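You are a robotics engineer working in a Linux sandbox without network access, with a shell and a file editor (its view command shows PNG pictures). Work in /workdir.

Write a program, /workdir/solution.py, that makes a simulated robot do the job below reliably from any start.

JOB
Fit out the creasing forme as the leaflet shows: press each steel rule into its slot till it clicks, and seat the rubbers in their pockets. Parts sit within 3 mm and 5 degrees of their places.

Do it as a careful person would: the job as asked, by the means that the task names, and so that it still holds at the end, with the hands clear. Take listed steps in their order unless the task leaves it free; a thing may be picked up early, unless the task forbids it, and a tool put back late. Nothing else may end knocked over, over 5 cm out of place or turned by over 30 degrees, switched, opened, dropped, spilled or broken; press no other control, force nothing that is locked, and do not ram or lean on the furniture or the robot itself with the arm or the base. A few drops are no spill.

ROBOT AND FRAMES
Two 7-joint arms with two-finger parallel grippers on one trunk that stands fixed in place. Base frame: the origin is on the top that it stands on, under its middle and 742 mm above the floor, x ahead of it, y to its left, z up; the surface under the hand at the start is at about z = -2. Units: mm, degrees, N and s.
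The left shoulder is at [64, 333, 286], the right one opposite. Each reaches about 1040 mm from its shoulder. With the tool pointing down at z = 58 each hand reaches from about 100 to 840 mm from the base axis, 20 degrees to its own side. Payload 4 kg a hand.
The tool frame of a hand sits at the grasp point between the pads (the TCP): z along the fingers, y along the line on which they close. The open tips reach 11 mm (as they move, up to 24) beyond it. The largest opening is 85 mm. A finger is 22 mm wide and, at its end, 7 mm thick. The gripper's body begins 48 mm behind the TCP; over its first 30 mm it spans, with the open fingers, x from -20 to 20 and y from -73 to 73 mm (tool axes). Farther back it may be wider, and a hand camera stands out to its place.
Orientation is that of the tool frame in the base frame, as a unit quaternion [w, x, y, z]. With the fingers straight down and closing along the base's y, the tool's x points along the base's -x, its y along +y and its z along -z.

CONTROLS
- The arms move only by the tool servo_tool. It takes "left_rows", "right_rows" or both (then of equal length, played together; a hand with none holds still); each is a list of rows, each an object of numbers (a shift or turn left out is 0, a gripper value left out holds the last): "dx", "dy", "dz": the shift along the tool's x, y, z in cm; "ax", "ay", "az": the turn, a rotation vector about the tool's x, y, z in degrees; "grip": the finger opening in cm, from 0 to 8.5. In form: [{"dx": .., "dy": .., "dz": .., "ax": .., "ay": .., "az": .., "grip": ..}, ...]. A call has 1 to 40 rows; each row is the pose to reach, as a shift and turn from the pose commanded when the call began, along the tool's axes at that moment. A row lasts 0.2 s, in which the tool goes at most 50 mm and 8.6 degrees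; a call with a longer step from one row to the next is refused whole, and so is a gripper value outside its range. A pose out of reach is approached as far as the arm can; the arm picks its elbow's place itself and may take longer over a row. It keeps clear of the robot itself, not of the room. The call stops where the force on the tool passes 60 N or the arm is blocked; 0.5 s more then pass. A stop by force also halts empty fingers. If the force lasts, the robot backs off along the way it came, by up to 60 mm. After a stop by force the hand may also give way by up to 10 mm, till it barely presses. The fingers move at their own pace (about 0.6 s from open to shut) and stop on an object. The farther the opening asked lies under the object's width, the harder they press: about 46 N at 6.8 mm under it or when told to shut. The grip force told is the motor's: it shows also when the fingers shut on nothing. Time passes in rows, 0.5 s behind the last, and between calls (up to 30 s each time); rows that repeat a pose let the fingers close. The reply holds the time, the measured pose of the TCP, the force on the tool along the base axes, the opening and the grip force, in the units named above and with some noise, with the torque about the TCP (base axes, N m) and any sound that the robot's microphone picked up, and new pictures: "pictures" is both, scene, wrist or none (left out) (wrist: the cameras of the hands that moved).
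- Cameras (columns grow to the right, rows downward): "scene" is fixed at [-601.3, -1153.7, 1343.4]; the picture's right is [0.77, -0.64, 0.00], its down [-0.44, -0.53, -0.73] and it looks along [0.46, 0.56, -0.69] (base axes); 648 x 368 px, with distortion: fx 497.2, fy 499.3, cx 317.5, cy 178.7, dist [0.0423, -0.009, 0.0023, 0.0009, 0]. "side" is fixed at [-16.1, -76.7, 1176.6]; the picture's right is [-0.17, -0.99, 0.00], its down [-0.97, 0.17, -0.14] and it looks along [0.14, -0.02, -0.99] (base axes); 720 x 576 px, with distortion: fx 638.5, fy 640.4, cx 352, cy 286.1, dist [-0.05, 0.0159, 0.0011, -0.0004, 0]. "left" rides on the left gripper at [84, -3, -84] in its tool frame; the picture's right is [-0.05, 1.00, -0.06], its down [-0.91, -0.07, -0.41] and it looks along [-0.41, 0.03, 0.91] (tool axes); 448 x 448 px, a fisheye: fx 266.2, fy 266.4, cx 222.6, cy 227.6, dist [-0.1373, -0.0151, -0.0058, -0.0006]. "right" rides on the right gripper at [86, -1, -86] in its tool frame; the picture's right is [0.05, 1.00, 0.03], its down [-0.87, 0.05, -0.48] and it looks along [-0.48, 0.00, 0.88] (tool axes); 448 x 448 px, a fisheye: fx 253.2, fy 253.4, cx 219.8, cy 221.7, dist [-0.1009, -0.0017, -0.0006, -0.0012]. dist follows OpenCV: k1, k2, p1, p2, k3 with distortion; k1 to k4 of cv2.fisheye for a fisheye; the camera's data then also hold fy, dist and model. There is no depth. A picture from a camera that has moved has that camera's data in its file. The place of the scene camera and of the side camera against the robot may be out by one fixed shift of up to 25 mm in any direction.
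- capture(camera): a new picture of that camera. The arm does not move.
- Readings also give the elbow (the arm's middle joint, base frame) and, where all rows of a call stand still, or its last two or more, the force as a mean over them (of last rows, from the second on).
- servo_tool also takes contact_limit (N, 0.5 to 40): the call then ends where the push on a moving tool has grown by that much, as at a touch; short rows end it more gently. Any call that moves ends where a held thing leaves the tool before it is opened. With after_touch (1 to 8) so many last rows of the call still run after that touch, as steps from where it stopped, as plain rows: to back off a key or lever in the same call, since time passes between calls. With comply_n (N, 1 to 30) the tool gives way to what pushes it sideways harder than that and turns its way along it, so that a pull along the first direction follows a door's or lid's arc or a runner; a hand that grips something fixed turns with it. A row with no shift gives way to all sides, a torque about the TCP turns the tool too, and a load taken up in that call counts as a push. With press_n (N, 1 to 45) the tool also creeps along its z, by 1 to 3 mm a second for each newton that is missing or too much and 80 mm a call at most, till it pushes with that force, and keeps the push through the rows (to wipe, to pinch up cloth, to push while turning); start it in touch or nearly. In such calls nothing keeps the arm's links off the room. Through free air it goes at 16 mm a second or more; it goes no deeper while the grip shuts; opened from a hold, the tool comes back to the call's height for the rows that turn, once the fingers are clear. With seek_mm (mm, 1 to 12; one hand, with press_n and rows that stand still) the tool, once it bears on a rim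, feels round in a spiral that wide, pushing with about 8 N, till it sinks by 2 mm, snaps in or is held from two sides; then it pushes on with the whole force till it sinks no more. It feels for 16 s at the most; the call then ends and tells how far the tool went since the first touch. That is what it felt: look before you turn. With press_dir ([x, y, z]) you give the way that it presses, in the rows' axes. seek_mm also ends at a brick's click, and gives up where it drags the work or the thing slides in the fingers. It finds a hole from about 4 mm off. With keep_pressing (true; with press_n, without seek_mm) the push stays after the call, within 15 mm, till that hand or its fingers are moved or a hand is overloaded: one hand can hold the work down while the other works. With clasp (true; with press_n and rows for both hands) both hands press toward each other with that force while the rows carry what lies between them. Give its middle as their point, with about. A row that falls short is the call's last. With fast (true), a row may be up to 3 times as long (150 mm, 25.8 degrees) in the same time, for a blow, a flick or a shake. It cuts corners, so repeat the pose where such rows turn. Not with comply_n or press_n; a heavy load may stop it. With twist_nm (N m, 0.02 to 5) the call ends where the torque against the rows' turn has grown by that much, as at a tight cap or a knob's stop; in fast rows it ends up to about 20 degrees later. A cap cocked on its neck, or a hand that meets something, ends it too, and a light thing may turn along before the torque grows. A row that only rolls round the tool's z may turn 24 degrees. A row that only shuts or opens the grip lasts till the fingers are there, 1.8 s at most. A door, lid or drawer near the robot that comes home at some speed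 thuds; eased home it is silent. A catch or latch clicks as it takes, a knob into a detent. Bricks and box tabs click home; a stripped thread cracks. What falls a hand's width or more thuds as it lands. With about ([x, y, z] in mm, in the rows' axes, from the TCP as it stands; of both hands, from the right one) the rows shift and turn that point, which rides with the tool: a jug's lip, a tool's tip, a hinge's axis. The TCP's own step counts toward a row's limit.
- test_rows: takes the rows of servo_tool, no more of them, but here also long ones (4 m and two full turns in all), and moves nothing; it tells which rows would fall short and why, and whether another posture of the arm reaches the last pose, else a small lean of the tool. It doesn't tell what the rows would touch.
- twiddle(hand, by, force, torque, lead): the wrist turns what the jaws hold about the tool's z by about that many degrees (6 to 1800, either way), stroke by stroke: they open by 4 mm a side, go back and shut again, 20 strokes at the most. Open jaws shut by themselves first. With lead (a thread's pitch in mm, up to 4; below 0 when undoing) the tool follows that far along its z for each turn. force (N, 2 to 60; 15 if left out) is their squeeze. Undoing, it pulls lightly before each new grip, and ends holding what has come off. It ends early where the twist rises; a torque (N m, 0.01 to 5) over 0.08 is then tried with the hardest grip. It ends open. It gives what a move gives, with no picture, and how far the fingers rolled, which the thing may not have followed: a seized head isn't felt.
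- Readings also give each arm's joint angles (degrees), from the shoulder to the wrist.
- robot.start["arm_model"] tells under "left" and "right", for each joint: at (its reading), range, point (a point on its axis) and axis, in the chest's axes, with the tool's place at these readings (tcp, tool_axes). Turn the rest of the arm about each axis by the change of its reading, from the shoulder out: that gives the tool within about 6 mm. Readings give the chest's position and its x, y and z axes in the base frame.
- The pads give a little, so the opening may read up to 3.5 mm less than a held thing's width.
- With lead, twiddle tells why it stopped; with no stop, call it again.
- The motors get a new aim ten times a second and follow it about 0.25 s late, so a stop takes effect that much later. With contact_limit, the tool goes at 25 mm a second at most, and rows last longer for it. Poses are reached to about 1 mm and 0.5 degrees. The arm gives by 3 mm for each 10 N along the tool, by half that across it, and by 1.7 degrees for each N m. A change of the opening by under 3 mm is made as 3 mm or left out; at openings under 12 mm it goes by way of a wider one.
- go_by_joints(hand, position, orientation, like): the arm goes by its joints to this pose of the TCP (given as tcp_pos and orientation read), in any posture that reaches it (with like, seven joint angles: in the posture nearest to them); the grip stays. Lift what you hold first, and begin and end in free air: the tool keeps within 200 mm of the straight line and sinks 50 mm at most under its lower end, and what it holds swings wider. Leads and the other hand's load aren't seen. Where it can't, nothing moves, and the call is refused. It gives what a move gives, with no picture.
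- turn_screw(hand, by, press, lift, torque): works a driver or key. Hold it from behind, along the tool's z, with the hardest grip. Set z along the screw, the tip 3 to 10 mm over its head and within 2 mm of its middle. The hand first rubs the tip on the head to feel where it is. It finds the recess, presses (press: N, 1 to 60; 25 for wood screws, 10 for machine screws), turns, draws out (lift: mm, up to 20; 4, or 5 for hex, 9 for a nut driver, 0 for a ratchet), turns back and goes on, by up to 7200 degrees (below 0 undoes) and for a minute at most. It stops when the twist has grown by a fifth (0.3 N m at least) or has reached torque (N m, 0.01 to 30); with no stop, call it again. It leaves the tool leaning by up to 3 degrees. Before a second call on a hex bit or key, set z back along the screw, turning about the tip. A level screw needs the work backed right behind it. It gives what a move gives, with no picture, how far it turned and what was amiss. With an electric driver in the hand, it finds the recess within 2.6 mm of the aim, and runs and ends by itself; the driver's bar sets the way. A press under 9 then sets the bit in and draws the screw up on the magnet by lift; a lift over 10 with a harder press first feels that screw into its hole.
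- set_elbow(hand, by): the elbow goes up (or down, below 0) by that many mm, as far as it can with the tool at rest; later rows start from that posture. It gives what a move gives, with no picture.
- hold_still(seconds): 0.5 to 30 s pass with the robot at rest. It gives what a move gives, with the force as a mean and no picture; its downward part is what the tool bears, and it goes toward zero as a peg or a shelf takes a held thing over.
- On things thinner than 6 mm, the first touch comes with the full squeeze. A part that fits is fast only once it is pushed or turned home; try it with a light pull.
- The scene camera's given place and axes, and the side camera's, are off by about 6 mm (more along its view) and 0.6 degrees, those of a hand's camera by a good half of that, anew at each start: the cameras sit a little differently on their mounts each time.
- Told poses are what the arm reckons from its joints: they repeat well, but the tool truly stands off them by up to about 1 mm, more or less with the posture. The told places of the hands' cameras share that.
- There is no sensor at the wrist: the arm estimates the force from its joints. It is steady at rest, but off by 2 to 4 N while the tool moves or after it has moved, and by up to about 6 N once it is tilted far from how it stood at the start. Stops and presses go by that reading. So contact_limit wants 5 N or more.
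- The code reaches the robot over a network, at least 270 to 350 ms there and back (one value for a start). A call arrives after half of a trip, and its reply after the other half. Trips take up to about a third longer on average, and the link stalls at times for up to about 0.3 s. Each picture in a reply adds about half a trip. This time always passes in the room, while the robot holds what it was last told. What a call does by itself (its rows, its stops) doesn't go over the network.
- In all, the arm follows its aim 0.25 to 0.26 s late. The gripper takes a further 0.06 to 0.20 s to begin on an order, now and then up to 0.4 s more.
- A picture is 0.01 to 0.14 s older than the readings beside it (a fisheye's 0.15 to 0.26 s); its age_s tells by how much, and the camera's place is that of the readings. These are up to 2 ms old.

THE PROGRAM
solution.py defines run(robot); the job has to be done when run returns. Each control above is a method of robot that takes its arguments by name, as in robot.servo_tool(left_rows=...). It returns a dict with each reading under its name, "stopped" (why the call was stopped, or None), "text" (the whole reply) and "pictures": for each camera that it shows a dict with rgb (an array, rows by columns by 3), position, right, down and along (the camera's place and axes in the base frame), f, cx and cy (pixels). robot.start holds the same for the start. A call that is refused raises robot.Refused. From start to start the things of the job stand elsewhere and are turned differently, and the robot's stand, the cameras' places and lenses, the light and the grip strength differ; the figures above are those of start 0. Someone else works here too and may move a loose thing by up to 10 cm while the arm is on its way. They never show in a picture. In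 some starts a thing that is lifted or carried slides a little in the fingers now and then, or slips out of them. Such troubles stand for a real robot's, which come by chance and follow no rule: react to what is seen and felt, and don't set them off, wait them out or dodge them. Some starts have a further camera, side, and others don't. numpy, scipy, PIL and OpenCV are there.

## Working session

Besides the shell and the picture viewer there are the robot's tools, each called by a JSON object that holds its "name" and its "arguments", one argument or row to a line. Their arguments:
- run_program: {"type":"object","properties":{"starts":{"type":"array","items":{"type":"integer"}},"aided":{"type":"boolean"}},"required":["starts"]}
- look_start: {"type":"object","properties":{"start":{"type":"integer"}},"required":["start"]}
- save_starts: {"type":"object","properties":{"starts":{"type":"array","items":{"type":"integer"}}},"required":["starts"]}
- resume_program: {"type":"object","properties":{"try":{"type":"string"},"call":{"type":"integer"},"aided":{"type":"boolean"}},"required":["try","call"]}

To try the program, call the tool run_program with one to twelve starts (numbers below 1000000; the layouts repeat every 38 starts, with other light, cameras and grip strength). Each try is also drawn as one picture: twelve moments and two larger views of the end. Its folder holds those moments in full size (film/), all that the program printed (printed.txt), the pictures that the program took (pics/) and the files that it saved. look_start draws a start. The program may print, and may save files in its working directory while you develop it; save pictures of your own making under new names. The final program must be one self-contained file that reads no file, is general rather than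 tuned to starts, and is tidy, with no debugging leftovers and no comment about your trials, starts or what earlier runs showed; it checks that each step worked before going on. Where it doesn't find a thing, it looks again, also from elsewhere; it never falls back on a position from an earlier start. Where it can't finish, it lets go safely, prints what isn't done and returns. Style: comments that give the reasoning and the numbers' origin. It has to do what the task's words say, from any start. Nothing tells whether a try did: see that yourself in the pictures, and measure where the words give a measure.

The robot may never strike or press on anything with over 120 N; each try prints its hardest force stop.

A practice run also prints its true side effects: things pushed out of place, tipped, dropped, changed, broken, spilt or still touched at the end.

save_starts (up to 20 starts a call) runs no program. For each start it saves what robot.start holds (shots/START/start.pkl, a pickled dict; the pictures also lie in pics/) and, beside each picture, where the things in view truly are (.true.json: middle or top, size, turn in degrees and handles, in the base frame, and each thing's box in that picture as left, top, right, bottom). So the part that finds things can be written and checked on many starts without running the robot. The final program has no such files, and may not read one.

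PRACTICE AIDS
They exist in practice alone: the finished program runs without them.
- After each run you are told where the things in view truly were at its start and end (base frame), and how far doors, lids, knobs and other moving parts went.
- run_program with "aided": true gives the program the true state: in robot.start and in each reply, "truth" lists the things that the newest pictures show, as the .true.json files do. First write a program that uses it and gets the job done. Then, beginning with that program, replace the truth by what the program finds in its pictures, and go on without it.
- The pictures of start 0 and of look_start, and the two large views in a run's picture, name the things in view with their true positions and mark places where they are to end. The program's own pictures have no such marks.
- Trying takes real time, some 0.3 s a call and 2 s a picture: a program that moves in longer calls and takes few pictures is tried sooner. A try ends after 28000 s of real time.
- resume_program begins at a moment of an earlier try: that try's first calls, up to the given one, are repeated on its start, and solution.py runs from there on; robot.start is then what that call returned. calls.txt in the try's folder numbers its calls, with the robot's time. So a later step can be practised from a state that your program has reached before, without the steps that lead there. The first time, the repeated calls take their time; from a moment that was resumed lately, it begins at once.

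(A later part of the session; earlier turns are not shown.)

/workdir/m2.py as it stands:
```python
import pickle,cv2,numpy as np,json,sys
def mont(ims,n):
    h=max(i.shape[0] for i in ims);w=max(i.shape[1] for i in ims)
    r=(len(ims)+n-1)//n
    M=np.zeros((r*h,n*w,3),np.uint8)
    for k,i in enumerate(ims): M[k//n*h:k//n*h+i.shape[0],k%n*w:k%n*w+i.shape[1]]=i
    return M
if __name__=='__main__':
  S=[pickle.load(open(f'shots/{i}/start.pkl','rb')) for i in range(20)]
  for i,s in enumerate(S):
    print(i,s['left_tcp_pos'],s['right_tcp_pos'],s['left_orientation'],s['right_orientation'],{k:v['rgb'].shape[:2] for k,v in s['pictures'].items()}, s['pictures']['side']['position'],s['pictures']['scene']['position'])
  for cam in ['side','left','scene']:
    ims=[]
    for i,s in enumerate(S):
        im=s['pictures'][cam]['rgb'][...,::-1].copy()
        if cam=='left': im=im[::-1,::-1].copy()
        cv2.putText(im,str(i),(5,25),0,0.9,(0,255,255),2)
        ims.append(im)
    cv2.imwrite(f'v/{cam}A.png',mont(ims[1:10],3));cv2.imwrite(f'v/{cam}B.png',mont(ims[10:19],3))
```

```bash
cd /workdir; cat > lib.py <<'E'
import pickle,cv2,numpy as np,json,sys,glob
from m2 import mont
def project(c,P):
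    d=np.asarray(P,float)-np.asarray(c['position'])
    x,y,z=d@np.asarray(c['right']),d@np.asarray(c['down']),d@np.asarray(c['along'])
    k=c['dist']
    if c['model']=='fisheye':
        r=np.hypot(x,y)+1e-9;t=np.arctan2(r,z);t=np.minimum(t,1.25);t2=t*t
        s=t*(1+t2*(k[0]+t2*(k[1]+t2*(k[2]+t2*k[3]))))/r
        u,v=x*s,y*s
    else:
        a,b=x/z,y/z;r2=a*a+b*b;s=1+r2*(k[0]+r2*(k[1]+r2*k[4]))
        u=a*s+2*k[2]*a*b+k[3]*(r2+2*a*a);v=b*s+k[2]*(r2+2*b*b)+2*k[3]*a*b
    return np.stack([c['cx']+c['f']*u,c['cy']+c['fy']*v],-1)
def ortho(c,x0,x1,y0,y1,z,res):
    xs=np.arange(x1,x0,-res);ys=np.arange(y1,y0,-res)
    X,Y=np.meshgrid(xs,ys,indexing='ij')
    uv=project(c,np.stack([X,Y,np.full_like(X,z,dtype=float)],-1)).astype(np.float32)
    return cv2.remap(c['rgb'][...,::-1].copy(),uv[...,0],uv[...,1],cv2.INTER_CUBIC)
def start(i): return pickle.load(open(f'shots/{i}/start.pkl','rb'))
def truth(i):
    T={}
    for f in glob.glob(f'shots/{i}/pics/*.true.json'):
        for t in json.load(open(f))['things']: T[(t['name'],tuple(t['centre']))]=t
    return list(T.values())
def pic(p):
    c=json.load(open(p[:-4]+'.json'));c['rgb']=cv2.imread(p)[...,::-1].copy()
    for k in ['position','right','down','along','dist']: c[k]=np.array(c[k])
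    return c
E
cat > m3.py <<'E'
from lib import *
ims=[]
for i in range(28):
    s=start(i);T=truth(i)
    c=s['pictures'].get('side',s['pictures']['scene'])
    o=ortho(c,-100,700,-650,650,0,2.0);cv2.putText(o,str(i),(5,25),0,0.9,(0,255,255),2);ims.append(o)
    print(i,'side' in s['pictures'],len(T),sorted(set((t['name'][0],tuple(t['size']),tuple(t['foot_top_z']),t['tilt']) for t in T)))
    print('    ',[(int(t['centre'][0]),int(t['centre'][1])) for t in T if t['name'][0]=='e'])
cv2.imwrite('v/a.png',mont(ims[10:28],3))
E
python3 m3.py | sed 's/\.0//g'
```

```text
0 True 16 [('e', (13, 53, 17), (-2, 15), 0), ('e', (38, 13, 17), (-2, 15), 0), ('l', (2, 98, 25), (6, 30), 0), ('m', (68, 2, 25), (6, 30), 0), ('s', (43, 2, 25), (6, 30), 0)]
     [(250, -518), (265, 383), (163, 336), (366, -308), (122, 237), (343, 209)]
1 True 16 [('e', (11, 48, 15), (-8, 7), 0), ('e', (34, 11, 15), (-8, 7), 0), ('l', (2, 88, 22), (-1, 21), 0), ('m', (61, 2, 22), (-1, 21), 0), ('s', (38, 2, 22), (-1, 21), 0)]
     [(197, -157), (629, 252), (523, 289), (198, 228), (348, 431), (146, -60)]
2 True 16 [('e', (11, 48, 15), (-1, 15), 0), ('e', (34, 11, 15), (-1, 15), 0), ('l', (2, 88, 22), (6, 28), 0), ('m', (61, 2, 22), (6, 28), 0), ('s', (38, 2, 22), (6, 28), 0)]
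     [(42, -183), (169, -57), (338, 207), (940, -147), (347, 61), (696, -120)]
3 True 16 [('e', (13, 53, 17), (-7, 10), 0), ('e', (38, 13, 17), (-7, 10), 0), ('l', (2, 97, 25), (0, 25), 0), ('m', (68, 2, 25), (0, 25), 0), ('s', (42, 2, 25), (0, 25), 0)]
     [(607, 330), (292, 452), (108, 258), (400, 384), (151, -198), (475, -179)]
4 True 16 [('e', (12, 52, 17), (-1, 15), 0), ('e', (37, 12, 17), (-1, 15), 0), ('l', (2, 95, 24), (6, 30), 0), ('m', (66, 2, 24), (6, 30), 0), ('s', (41, 2, 24), (6, 30), 0)]
     [(574, 433), (168, 226), (503, 157), (542, 365), (192, 125), (158, -232)]
5 True 16 [('e', (11, 47, 15), (-7, 8), 0), ('e', (34, 11, 15), (-7, 8), 0), ('l', (2, 87, 22), (0, 22), 0), ('m', (61, 2, 22), (0, 22), 0), ('s', (38, 2, 22), (0, 22), 0)]
     [(190, 313), (629, 201), (431, 216), (243, 445), (182, -97), (539, -351)]
6 True 16 [('e', (11, 47, 15), (-4, 11), 0), ('e', (34, 11, 15), (-4, 11), 0), ('l', (2, 86, 22), (2, 24), 0), ('m', (60, 2, 22), (2, 24), 0), ('s', (37, 2, 22), (2, 24), 0)]
     [(46, 247), (380, -370), (430, 283), (178, 180), (102, -191), (469, 204)]
7 True 16 [('e', (12, 51, 16), (-7, 9), 0), ('e', (37, 12, 16), (-7, 9), 0), ('l', (2, 95, 24), (0, 24), 0), ('m', (66, 2, 24), (0, 24), 0), ('s', (41, 2, 24), (0, 24), 0)]
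     [(467, 36), (65, 159), (358, -322), (243, -543), (333, 364), (427, 109)]
8 True 16 [('e', (12, 50, 16), (-2, 14), 0), ('e', (36, 12, 16), (-2, 14), 0), ('l', (2, 91, 23), (5, 28), 0), ('m', (63, 2, 23), (5, 28), 0), ('s', (40, 2, 23), (5, 28), 0)]
     [(325, 416), (72, 79), (76, 185), (132, -13), (57, -166), (199, -315)]
9 True 16 [('e', (13, 54, 17), (-4, 13), 0), ('e', (39, 13, 17), (-4, 13), 0), ('l', (2, 99, 25), (3, 28), 0), ('m', (69, 2, 25), (3, 28), 0), ('s', (43, 2, 25), (3, 28), 0)]
     [(308, 346), (488, 198), (159, -105), (526, -356), (170, 195), (152, -187)]
10 True 16 [('e', (13, 52, 17), (0, 17), 0), ('e', (38, 13, 17), (0, 17), 0), ('l', (2, 96, 24), (7, 32), 0), ('m', (67, 2, 24), (7, 32), 0), ('s', (42, 2, 24), (7, 32), 0)]
     [(480, 303), (340, 261), (475, -45), (197, 174), (184, -110), (455, 376)]
11 True 16 [('e', (12, 48, 15), (-1, 14), 0), ('e', (35, 12, 15), (-1, 14), 0), ('l', (2, 88, 22), (6, 28), 0), ('m', (61, 2, 22), (6, 28), 0), ('s', (38, 2, 22), (6, 28), 0)]
     [(343, 268), (219, -310), (496, 365), (496, -235), (180, 53), (265, 473)]
12 True 16 [('e', (12, 49, 16), (-2, 13), 0), ('e', (36, 12, 16), (-2, 13), 0), ('l', (2, 91, 23), (5, 28), 0), ('m', (63, 2, 23), (5, 28), 0), ('s', (40, 2, 23), (5, 28), 0)]
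     [(82, 235), (393, 308), (377, 472), (425, -142), (419, -262), (149, 58)]
13 True 16 [('e', (11, 48, 15), (-5, 10), 0), ('e', (34, 11, 15), (-5, 10), 0), ('l', (2, 88, 22), (1, 23), 0), ('m', (61, 2, 22), (1, 23), 0), ('s', (38, 2, 22), (1, 23), 0)]
     [(223, 316), (131, 276), (337, 329), (252, 247), (328, -163), (226, -199)]
14 True 16 [('e', (12, 51, 16), (-1, 15), 0), ('e', (36, 12, 16), (-1, 15), 0), ('l', (2, 93, 24), (6, 29), 0), ('m', (65, 2, 24), (6, 29), 0), ('s', (40, 2, 24), (6, 29), 0)]
     [(608, 115), (418, 93), (505, 198), (327, -311), (159, -103), (122, 73)]
15 True 16 [('e', (11, 47, 15), (-5, 10), 0), ('e', (34, 11, 15), (-5, 10), 0), ('l', (2, 87, 22), (2, 24), 0), ('m', (61, 2, 22), (2, 24), 0), ('s', (38, 2, 22), (2, 24), 0)]
     [(325, -349), (486, 246), (364, 268), (183, 111), (362, -231), (329, 450)]
16 True 16 [('e', (13, 54, 17), (-3, 14), 0), ('e', (39, 13, 17), (-3, 14), 0), ('l', (2, 99, 25), (4, 29), 0), ('m', (69, 2, 25), (4, 29), 0), ('s', (43, 2, 25), (4, 29), 0)]
     [(253, 448), (406, -342), (126, -184), (475, 277), (364, 347), (402, 502)]
17 True 16 [('e', (12, 49, 16), (-6, 10), 0), ('e', (35, 12, 16), (-6, 10), 0), ('l', (2, 90, 23), (1, 24), 0), ('m', (63, 2, 23), (1, 24), 0), ('s', (39, 2, 23), (1, 24), 0)]
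     [(251, 385), (232, 187), (463, -170), (403, -415), (453, -232), (136, 14)]
18 True 16 [('e', (12, 52, 17), (-6, 10), 0), ('e', (37, 12, 17), (-6, 10), 0), ('l', (2, 96, 24), (1, 25), 0), ('m', (66, 2, 24), (1, 25), 0), ('s', (42, 2, 24), (1, 25), 0)]
     [(359, 370), (409, 205), (402, 437), (509, 448), (94, -111), (205, -195)]
19 True 16 [('e', (13, 54, 17), (-6, 11), 0), ('e', (39, 13, 17), (-6, 11), 0), ('l', (2, 99, 25), (1, 26), 0), ('m', (69, 2, 25), (1, 26), 0), ('s', (43, 2, 25), (1, 26), 0)]
     [(514, -220), (316, 514), (364, -358), (183, 110), (438, 378), (77, 132)]
20 True 16 [('e', (11, 48, 15), (-7, 9), 0), ('e', (34, 11, 15), (-7, 9), 0), ('l', (2, 88, 22), (0, 22), 0), ('m', (61, 2, 22), (0, 22), 0), ('s', (38, 2, 22), (0, 22), 0)]
     [(124, 139), (386, 231), (484, -261), (335, 367), (601, -208), (396, 367)]
21 True 16 [('e', (13, 53, 17), (-6, 11), 0), ('e', (38, 13, 17), (-6, 11), 0), ('l', (2, 98, 25), (2, 26), 0), ('m', (68, 2, 25), (2, 26), 0), ('s', (43, 2, 25), (2, 26), 0)]
     [(418, 308), (112, 228), (378, 268), (430, -254), (159, 92), (364, -407)]
22 True 16 [('e', (11, 46, 15), (-2, 12), 0), ('e', (33, 11, 15), (-2, 12), 0), ('l', (2, 85, 22), (4, 26), 0), ('m', (59, 2, 22), (4, 26), 0), ('s', (37, 2, 22), (4, 26), 0)]
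     [(547, 421), (331, -179), (407, -158), (363, 465), (465, 456), (227, 569)]
23 True 16 [('e', (11, 47, 15), (-9, 6), 0), ('e', (33, 11, 15), (-9, 6), 0), ('l', (2, 86, 22), (-3, 19), 0), ('m', (60, 2, 22), (-3, 19), 0), ('s', (37, 2, 22), (-3, 19), 0)]
     [(227, 323), (333, 342), (307, 253), (95, 41), (433, -221), (176, -410)]
24 True 16 [('e', (12, 52, 17), (-5, 12), 0), ('e', (37, 12, 17), (-5, 12), 0), ('l', (2, 95, 24), (2, 26), 0), ('m', (66, 2, 24), (2, 26), 0), ('s', (41, 2, 24), (2, 26), 0)]
     [(422, 276), (306, 241), (80, -262), (368, -253), (203, 391), (514, 342)]
25 True 16 [('e', (11, 46, 15), (-9, 6), 0), ('e', (33, 11, 15), (-9, 6), 0), ('l', (2, 85, 22), (-2, 19), 0), ('m', (59, 2, 22), (-2, 19), 0), ('s', (37, 2, 22), (-2, 19), 0)]
     [(400, 342), (262, 441), (536, 281), (386, 441), (176, -358), (129, -213)]
26 True 16 [('e', (11, 48, 15), (-8, 7), 0), ('e', (34, 11, 15), (-8, 7), 0), ('l', (2, 88, 22), (-2, 21), 0), ('m', (61, 2, 22), (-2, 21), 0), ('s', (38, 2, 22), (-2, 21), 0)]
     [(493, 330), (498, 255), (378, 312), (177, -378), (79, -159), (85, 119)]
27 True 16 [('e', (11, 47, 15), (-1, 15), 0), ('e', (34, 11, 15), (-1, 15), 0), ('l', (2, 87, 22), (6, 28), 0), ('m', (61, 2, 22), (6, 28), 0), ('s', (38, 2, 22), (6, 28), 0)]
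     [(424, 247), (453, 302), (210, 208), (565, -264), (206, 379), (439, -311)]
```

View /workdir/v/a.png

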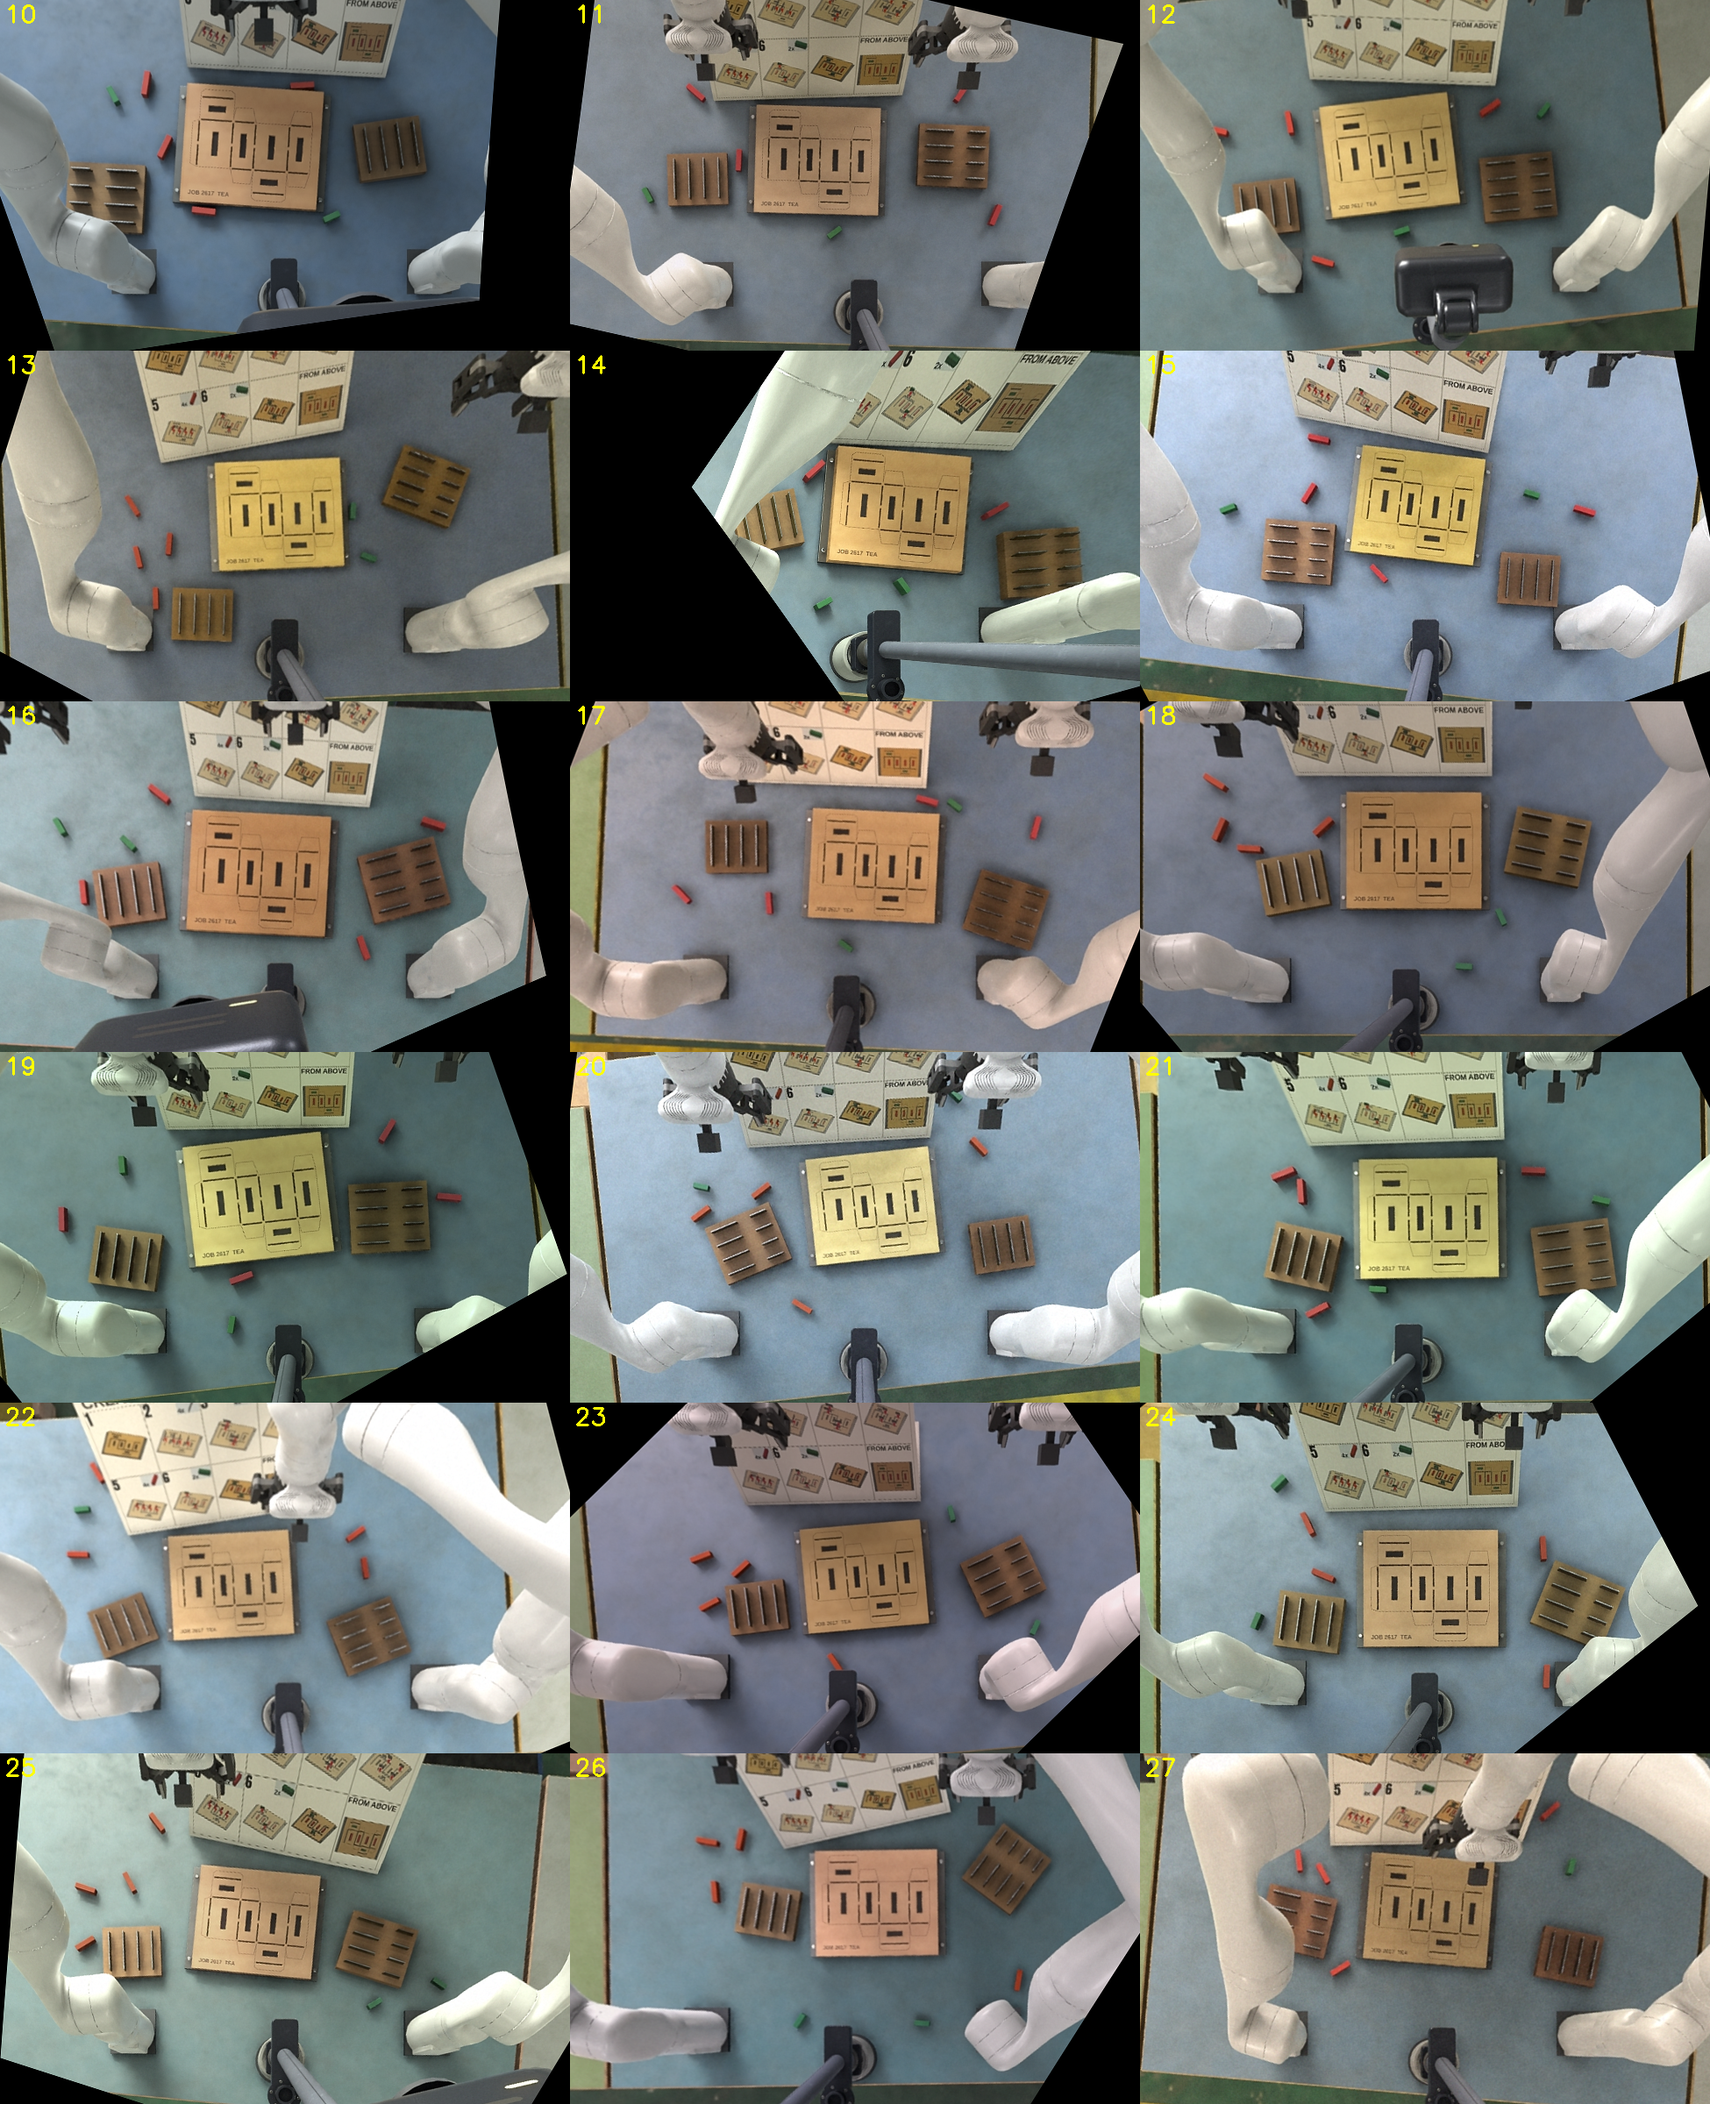

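{"name": "save_starts", "arguments": {
  "starts": [38,39,40,42,78,52]
}}

```text
shots/38: start.pkl, pics/000_scene.true.json, pics/000_right.true.json, pics/000_left.true.json, pics/000_side.true.json
shots/39: start.pkl, pics/000_scene.true.json, pics/000_right.true.json, pics/000_left.true.json, pics/000_side.true.json
shots/40: start.pkl, pics/000_scene.true.json, pics/000_right.true.json, pics/000_left.true.json, pics/000_side.true.json
shots/42: start.pkl, pics/000_scene.true.json, pics/000_right.true.json, pics/000_left.true.json, pics/000_side.true.json
shots/78: start.pkl, pics/000_scene.true.json, pics/000_right.true.json, pics/000_left.true.json, pics/000_side.true.json
shots/52: start.pkl, pics/000_scene.true.json, pics/000_right.true.json, pics/000_left.true.json, pics/000_side.true.json
```

```bash
cd /workdir; cat > m3.py <<'E'
from lib import *
ims=[]
for i in [0,38,1,39,2,40,78,4,42]:
    s=start(i);T=truth(i)
    c=s['pictures'].get('side',s['pictures']['scene'])
    o=ortho(c,-100,1000,-650,650,0,2.5);cv2.putText(o,str(i),(5,25),0,0.9,(0,255,255),2);ims.append(o)
    print(i,list(s['pictures']),[(int(t['centre'][0]),int(t['centre'][1])) for t in T if t['name'][0]=='e'])
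cv2.imwrite('v/a.png',mont(ims,3))
cv2.imwrite('v/b.png',mont([start(i)['pictures']['scene']['rgb'][...,::-1] for i in [1,2,5,10,13,15]],2))
E
python3 m3.py | sed 's/\.0//g'
```

```text
0 ['scene', 'right', 'left', 'side'] [(250, -518), (265, 383), (163, 336), (366, -308), (122, 237), (343, 209)]
38 ['scene', 'right', 'left', 'side'] [(250, -518), (265, 383), (163, 336), (366, -308), (122, 237), (343, 209)]
1 ['scene', 'right', 'left', 'side'] [(197, -157), (629, 252), (523, 289), (198, 228), (348, 431), (146, -60)]
39 ['scene', 'right', 'left', 'side'] [(197, -157), (629, 252), (523, 289), (198, 228), (348, 431), (146, -60)]
2 ['scene', 'right', 'left', 'side'] [(42, -183), (169, -57), (338, 207), (940, -147), (347, 61), (696, -120)]
40 ['scene', 'right', 'left', 'side'] [(42, -183), (169, -57), (338, 207), (940, -147), (347, 61), (696, -120)]
78 ['scene', 'right', 'left', 'side'] [(42, -183), (169, -57), (338, 207), (940, -147), (347, 61), (696, -120)]
4 ['scene', 'right', 'left', 'side'] [(574, 433), (168, 226), (503, 157), (542, 365), (192, 125), (158, -232)]
42 ['scene', 'right', 'left', 'side'] [(574, 433), (168, 226), (503, 157), (542, 365), (192, 125), (158, -232)]
```

View /workdir/v/a.png

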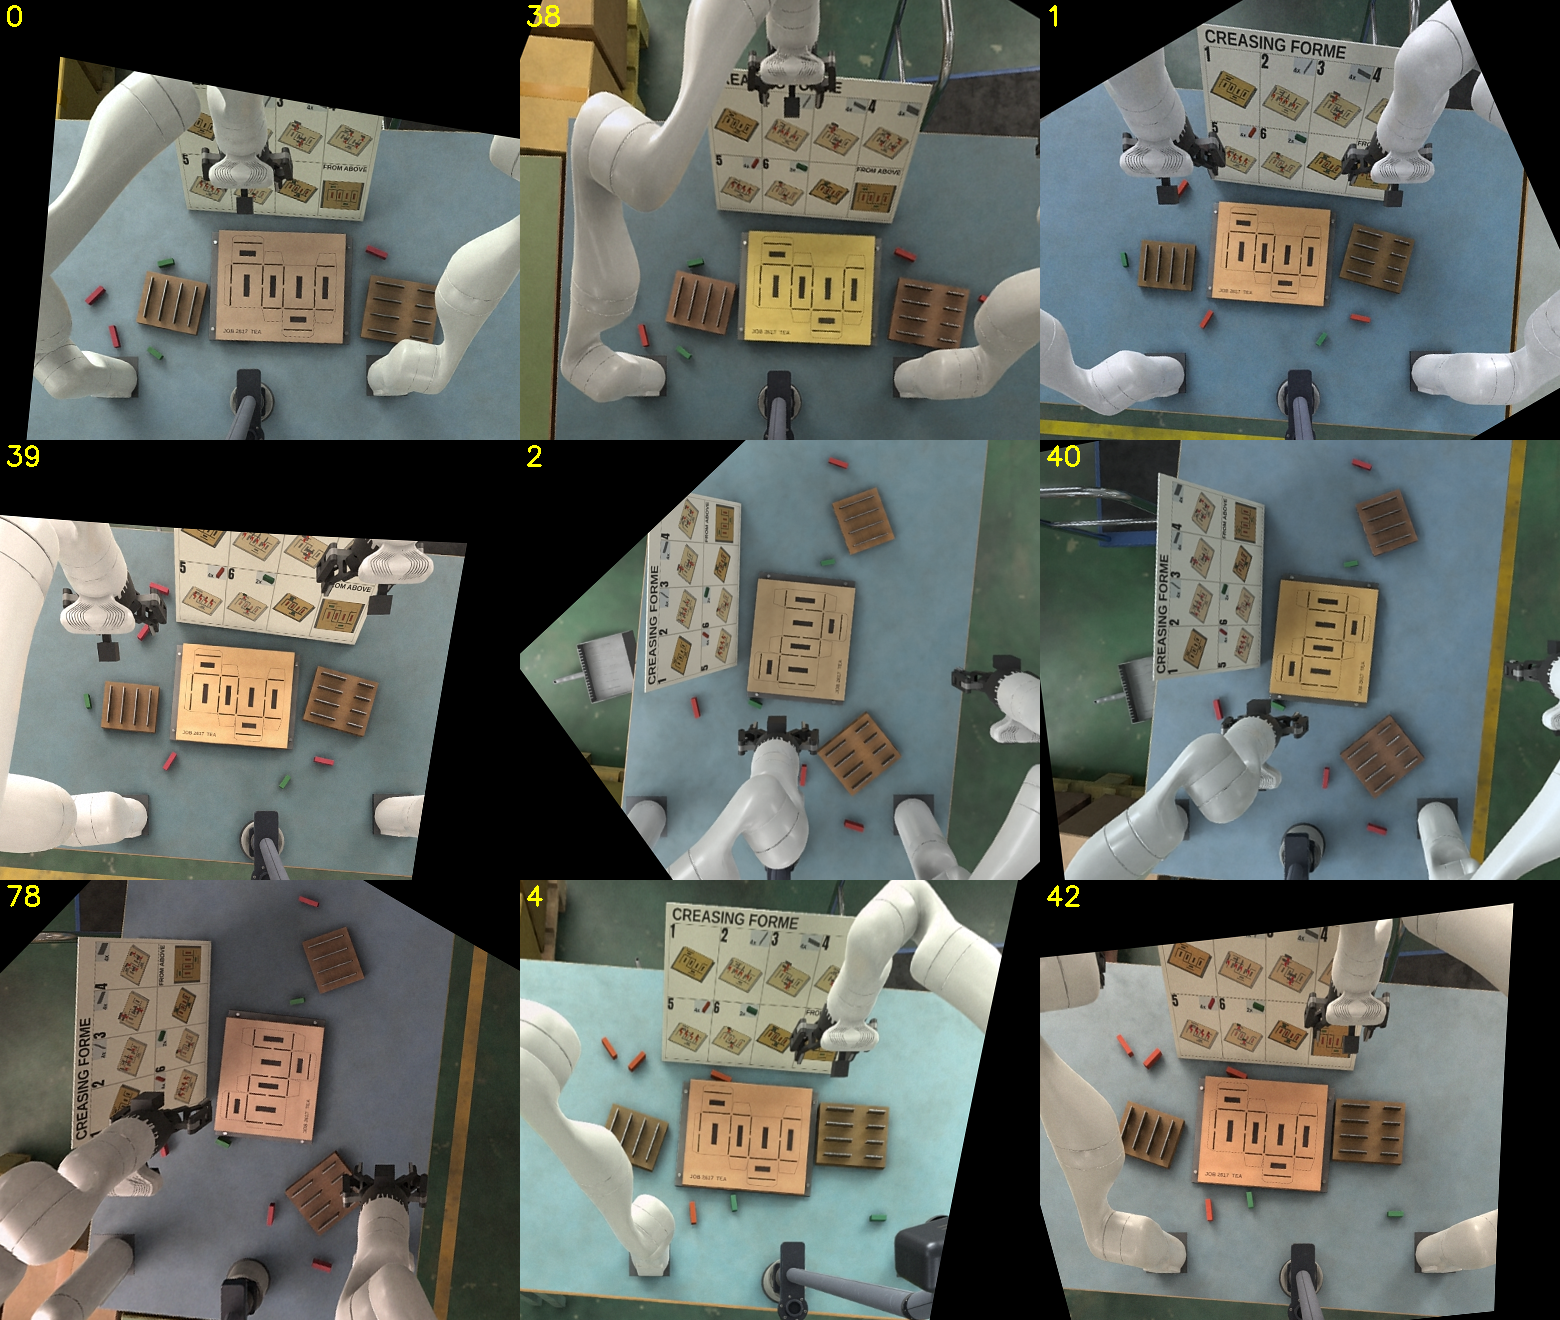

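View /workdir/v/b.png

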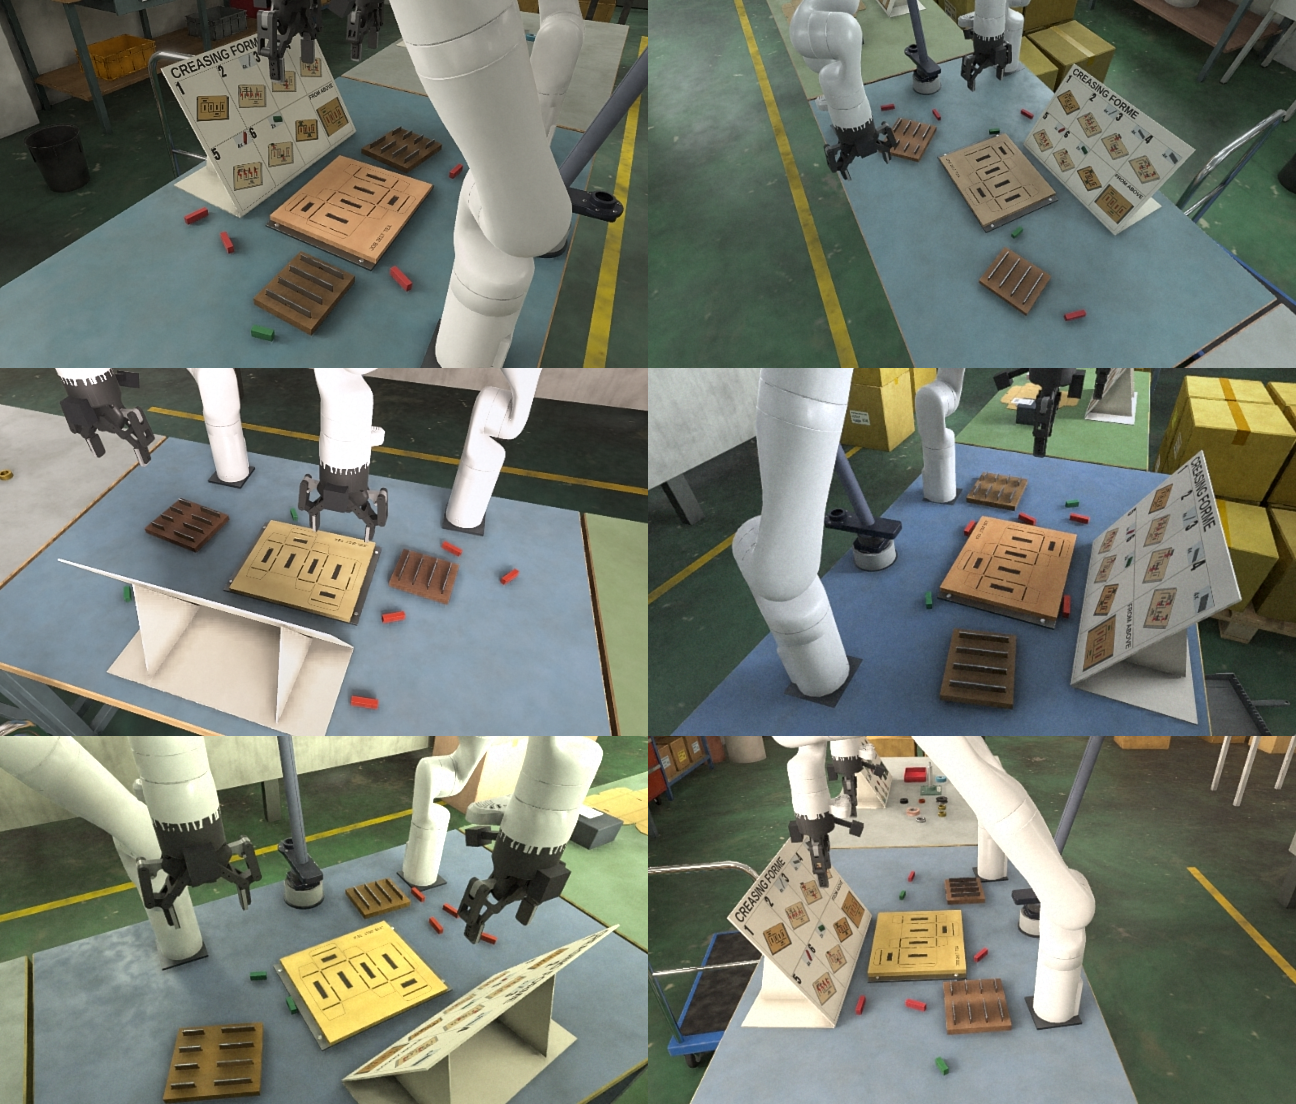

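```bash
cd /workdir; cat > base.py <<'E'
import numpy as np, pickle, time
from scipy.spatial.transform import Rotation as Rot
def rot_of(q): return Rot.from_quat([q[1],q[2],q[3],q[0]]).as_matrix()
def down(yaw,pitch=0):
    return Rot.from_euler('z',yaw,degrees=True).as_matrix()@np.diag([-1.,1,-1])@Rot.from_euler('y',pitch,degrees=True).as_matrix()
LOG=[]
class H:
    def __init__(s,robot,n):
        s.r=robot;s.n=n;s.upd(robot.start);s.cp=s.p.copy();s.cR=s.R.copy()
    def upd(s,r):
        s.last=r;s.p=np.array(r[s.n+'_tcp_pos']);s.R=rot_of(r[s.n+'_orientation'])
    def call(s,rows,tag='',**kw):
        r=s.r.servo_tool(**{s.n+'_rows':rows},**kw);s.upd(r);LOG.append((tag,s.n,r))
        extra={k:v for k,v in r.items() if k not in('pictures','text','truth','clock') and not k.startswith(('left_','right_','chest')) and v is not None}
        print(tag,r['clock'],s.p,np.round(Rot.from_matrix(s.R@s.cR.T).as_rotvec(degrees=True),2),r[s.n+'_ft_force'],r[s.n+'_torque'],r[s.n+'_finger_gap'],r[s.n+'_grip_force'],extra)
        return r
    def go(s,p,R=None,grip=None,step=40,hold=1,tag='',**kw):
        R=s.cR if R is None else R;p=np.array(p,float)
        d=s.cR.T@(p-s.cp);a=Rot.from_matrix(s.cR.T@R).as_rotvec(degrees=True)
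        n=int(max(1,np.ceil(np.linalg.norm(d)/step),np.ceil(np.linalg.norm(a)/8)))
        rows=[]
        for k in list(range(1,n+1))+[n]*hold:
            t=k/n;row=dict(zip(['dx','dy','dz','ax','ay','az'],map(float,np.r_[d*t/10,a*t])))
            if grip is not None: row['grip']=grip/10
            rows.append(row)
        s.cp=p;s.cR=R
        r=s.call(rows,tag+' ->'+str(np.round(p,1)),**kw)
        if r['stopped'] or 'press_n' in kw: s.cp=s.p.copy()
        return r
def dump(): pickle.dump(LOG,open('log.pkl','wb'))
E
cat > e1.py <<'E'
def run(robot):
    L=H(robot,'left');Rr=H(robot,'right')
    T=robot.start['truth'];print(T)
    try:
        Rr.go([380,-450,300])
        c=np.array([365,30,0.])
        r=L.go(c+[0,0,200],down(0),pictures='wrist');print(r['text'])
        L.go(c+[0,0,110],down(0),pictures='wrist')
        L.go(c+[0,0,110],down(-60),pictures='wrist')
        L.go(c+[0,0,110],down(30),pictures='wrist')
        L.go(c+[0,0,70],down(0),grip=20,hold=4,pictures='wrist')
        L.go(c+[0,60,60],down(0),grip=0,hold=4,pictures='both')
        L.go(c+[-90,20,60])
        r=L.go(c+[-90,20,10],step=2,contact_limit=6,pictures='wrist');print(r['text'])
        r=robot.hold_still(seconds=1);print(r['text'])
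        L.go(c+[-90,20,60])
        L.go([190,60,60])
        L.go([190,60,-10],step=2,contact_limit=6)
        L.go([190,60,120])
        ts=T['things'] if isinstance(T,dict) else T
        t=[t for t in ts if t['name'].startswith('long')]
        t=min(t,key=lambda t:t['centre'][1])
        p=np.array(t['centre']);yaw=(t['yaw']+90+90)%180-90
        L.go([p[0],p[1],130],down(yaw),grip=20,pictures='wrist')
        L.go([p[0],p[1],70],down(yaw),pictures='wrist')
        top=t['foot_top_z'][1]
        L.go([p[0],p[1],top+24-9],step=4,contact_limit=8,pictures='wrist')
        L.go(L.cp,grip=0,hold=3,pictures='wrist')
        L.go(L.cp+[0,0,30],step=4,pictures='wrist')
        L.go(L.cp+[0,0,30])
        L.go(c+[0,60,80],down(0),pictures='both')
        r=robot.test_rows(left_rows=[dict(dx=25,dy=25)]);print(r)
    finally: dump()
E
cat base.py e1.py > solution.py
```

```text
(no output)
```

{"name": "run_program", "arguments": {
  "starts": [1],
  "aided": true
}}

```text
start 1: the program ran to its end; ended at 53 s after 22 calls; force stops 0; side effects: kf long3 is still touched; picture: runs/004_start1/film.png
truly, at the start (base frame, mm): ejection rubber middle [197.0, -157.0, 0.0], turned -13.0 degrees; ejection rubber middle [629.0, 252.0, 0.0], turned 160.0 degrees; ejection rubber middle [523.0, 289.0, 0.0], turned 54.0 degrees; ejection rubber middle [198.0, 228.0, 0.0], turned -123.0 degrees; ejection rubber middle [348.0, 431.0, 0.0], turned -170.0 degrees; ejection rubber middle [146.0, -60.0, 0.0], turned 145.0 degrees; long creasing rule middle [338.0, 373.0, 10.0], turned 84.0 degrees; long creasing rule middle [334.0, 341.0, 10.0], turned 84.0 degrees; long creasing rule middle [331.0, 309.0, 10.0], turned 84.0 degrees; long creasing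 rule middle [328.0, 277.0, 10.0], turned 84.0 degrees; medium creasing rule middle [306.0, -152.0, 10.0], turned 74.0 degrees; medium creasing rule middle [339.0, -161.0, 10.0], turned 74.0 degrees; medium creasing rule middle [372.0, -171.0, 10.0], turned 74.0 degrees; medium creasing rule middle [405.0, -180.0, 10.0], turned 74.0 degrees; short creasing rule middle [283.0, -231.0, 10.0], turned 74.0 degrees; short creasing rule middle [316.0, -240.0, 10.0], turned 74.0 degrees
truly, at the end (base frame, mm): ejection rubber middle [197.0, -157.0, 0.0], turned -13.0 degrees; ejection rubber middle [629.0, 252.0, 0.0], turned 160.0 degrees; ejection rubber middle [523.0, 289.0, 0.0], turned 54.0 degrees; ejection rubber middle [198.0, 228.0, 0.0], turned -123.0 degrees; ejection rubber middle [348.0, 431.0, 0.0], turned -170.0 degrees; ejection rubber middle [146.0, -60.0, 0.0], turned 145.0 degrees; long creasing rule middle [338.0, 374.0, 10.0], turned 84.0 degrees; long creasing rule middle [334.0, 341.0, 10.0], turned 84.0 degrees; long creasing rule middle [331.0, 309.0, 10.0], turned 84.0 degrees; long creasing rule middle [365.0, 90.0, 54.0], turned 90.0 degrees; medium creasing rule middle [306.0, -152.0, 10.0], turned 74.0 degrees; medium creasing rule middle [339.0, -161.0, 10.0], turned 74.0 degrees; medium creasing rule middle [372.0, -171.0, 10.0], turned 74.0 degrees; medium creasing rule middle [405.0, -180.0, 10.0], turned 74.0 degrees; short creasing rule middle [283.0, -231.0, 10.0], turned 74.0 degrees; short creasing rule middle [316.0, -240.0, 10.0], turned 74.0 degrees
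om here)', 'left hand would fall short': 'row 1 (row 1: joint 4 at its end (1 is at the shoulder); short by 174.0 mm and 0.0 degrees; no clear posture reaches the last pose from here)', 'truth': [{'name': 'ejection rubber', 'centre': [197.0, -157.0, 0.0], 'size': [11.0, 48.0, 15.0], 'yaw': -13.0, 'tilt': 0, 'foot_top_z': [-8.0, 7.0]}, {'name': 'ejection rubber', 'centre': [629.0, 252.0, 0.0], 'size': [11.0, 48.0, 15.0], 'yaw': 160.0, 'tilt': 0, 'foot_top_z': [-8.0, 7.0]}, {'name': 'ejection rubber', 'centre': [523.0, 289.0, 0.0], 'size': [11.0, 48.0, 15.0], 'yaw': 54.0, 'tilt': 0, 'foot_top_z': [-8.0, 7.0]}, {'name': 'ejection rubber', 'centre': [198.0, 228.0, 0.0], 'size': [11.0, 48.0, 15.0], 'yaw': -123.0, 'tilt': 0, 'foot_top_z': [-8.0, 7.0]}, {'name': 'ejection rubber', 'centre': [348.0, 431.0, 0.0], 'size': [34.0, 11.0, 15.0], 'yaw': -170.0, 'tilt': 0, 'foot_top_z': [-8.0, 7.0]}, {'name': 'ejection rubber', 'centre': [146.0, -60.0, 0.0], 'size': [34.0, 11.0, 15.0], 'yaw': 145.0, 'tilt': 0, 'foot_top_z': [-8.0, 7.0]}, {'name': 'long creasing rule', 'centre': [338.0, 374.0, 10.0], 'size': [2.0, 88.0, 22.0], 'yaw': 84.0, 'tilt': 0, 'foot_top_z': [-1.0, 21.0]}, {'name': 'long creasing rule', 'centre': [334.0, 341.0, 10.0], 'size': [2.0, 88.0, 22.0], 'yaw': 84.0, 'tilt': 0, 'foot_top_z': [-1.0, 21.0]}, {'name': 'long creasing rule', 'centre': [331.0, 309.0, 10.0], 'size': [2.0, 88.0, 22.0], 'yaw': 84.0, 'tilt': 0, 'foot_top_z': [-1.0, 21.0]}, {'name': 'long creasing rule', 'centre': [365.0, 90.0, 54.0], 'size': [2.0, 88.0, 22.0], 'yaw': 90.0, 'tilt': 0, 'foot_top_z': [43.0, 65.0]}, {'name': 'medium creasing rule', 'centre': [306.0, -152.0, 10.0], 'size': [61.0, 2.0, 22.0], 'yaw': 74.0, 'tilt': 0, 'foot_top_z': [-1.0, 21.0]}, {'name': 'medium creasing rule', 'centre': [339.0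, -161.0, 10.0], 'size': [61.0, 2.0, 22.0], 'yaw': 74.0, 'tilt': 0, 'foot_top_z': [-1.0, 21.0]}, {'name': 'medium creasing rule', 'centre': [372.0, -171.0, 10.0], 'size': [61.0, 2.0, 22.0], 'yaw': 74.0, 'tilt': 0, 'foot_top_z': [-1.0, 21.0]}, {'name': 'medium creasing rule', 'centre': [405.0, -180.0, 10.0], 'size': [61.0, 2.0, 22.0], 'yaw': 74.0, 'tilt': 0, 'foot_top_z': [-1.0, 21.0]}, {'name': 'short creasing rule', 'centre': [283.0, -231.0, 10.0], 'size': [38.0, 2.0, 22.0], 'yaw': 74.0, 'tilt': 0, 'foot_top_z': [-1.0, 21.0]}, {'name': 'short creasing rule', 'centre': [316.0, -240.0, 10.0], 'size': [38.0, 2.0, 22.0], 'yaw': 74.0, 'tilt': 0, 'foot_top_z': [-1.0, 21.0]}], 'pictures': {}}
```

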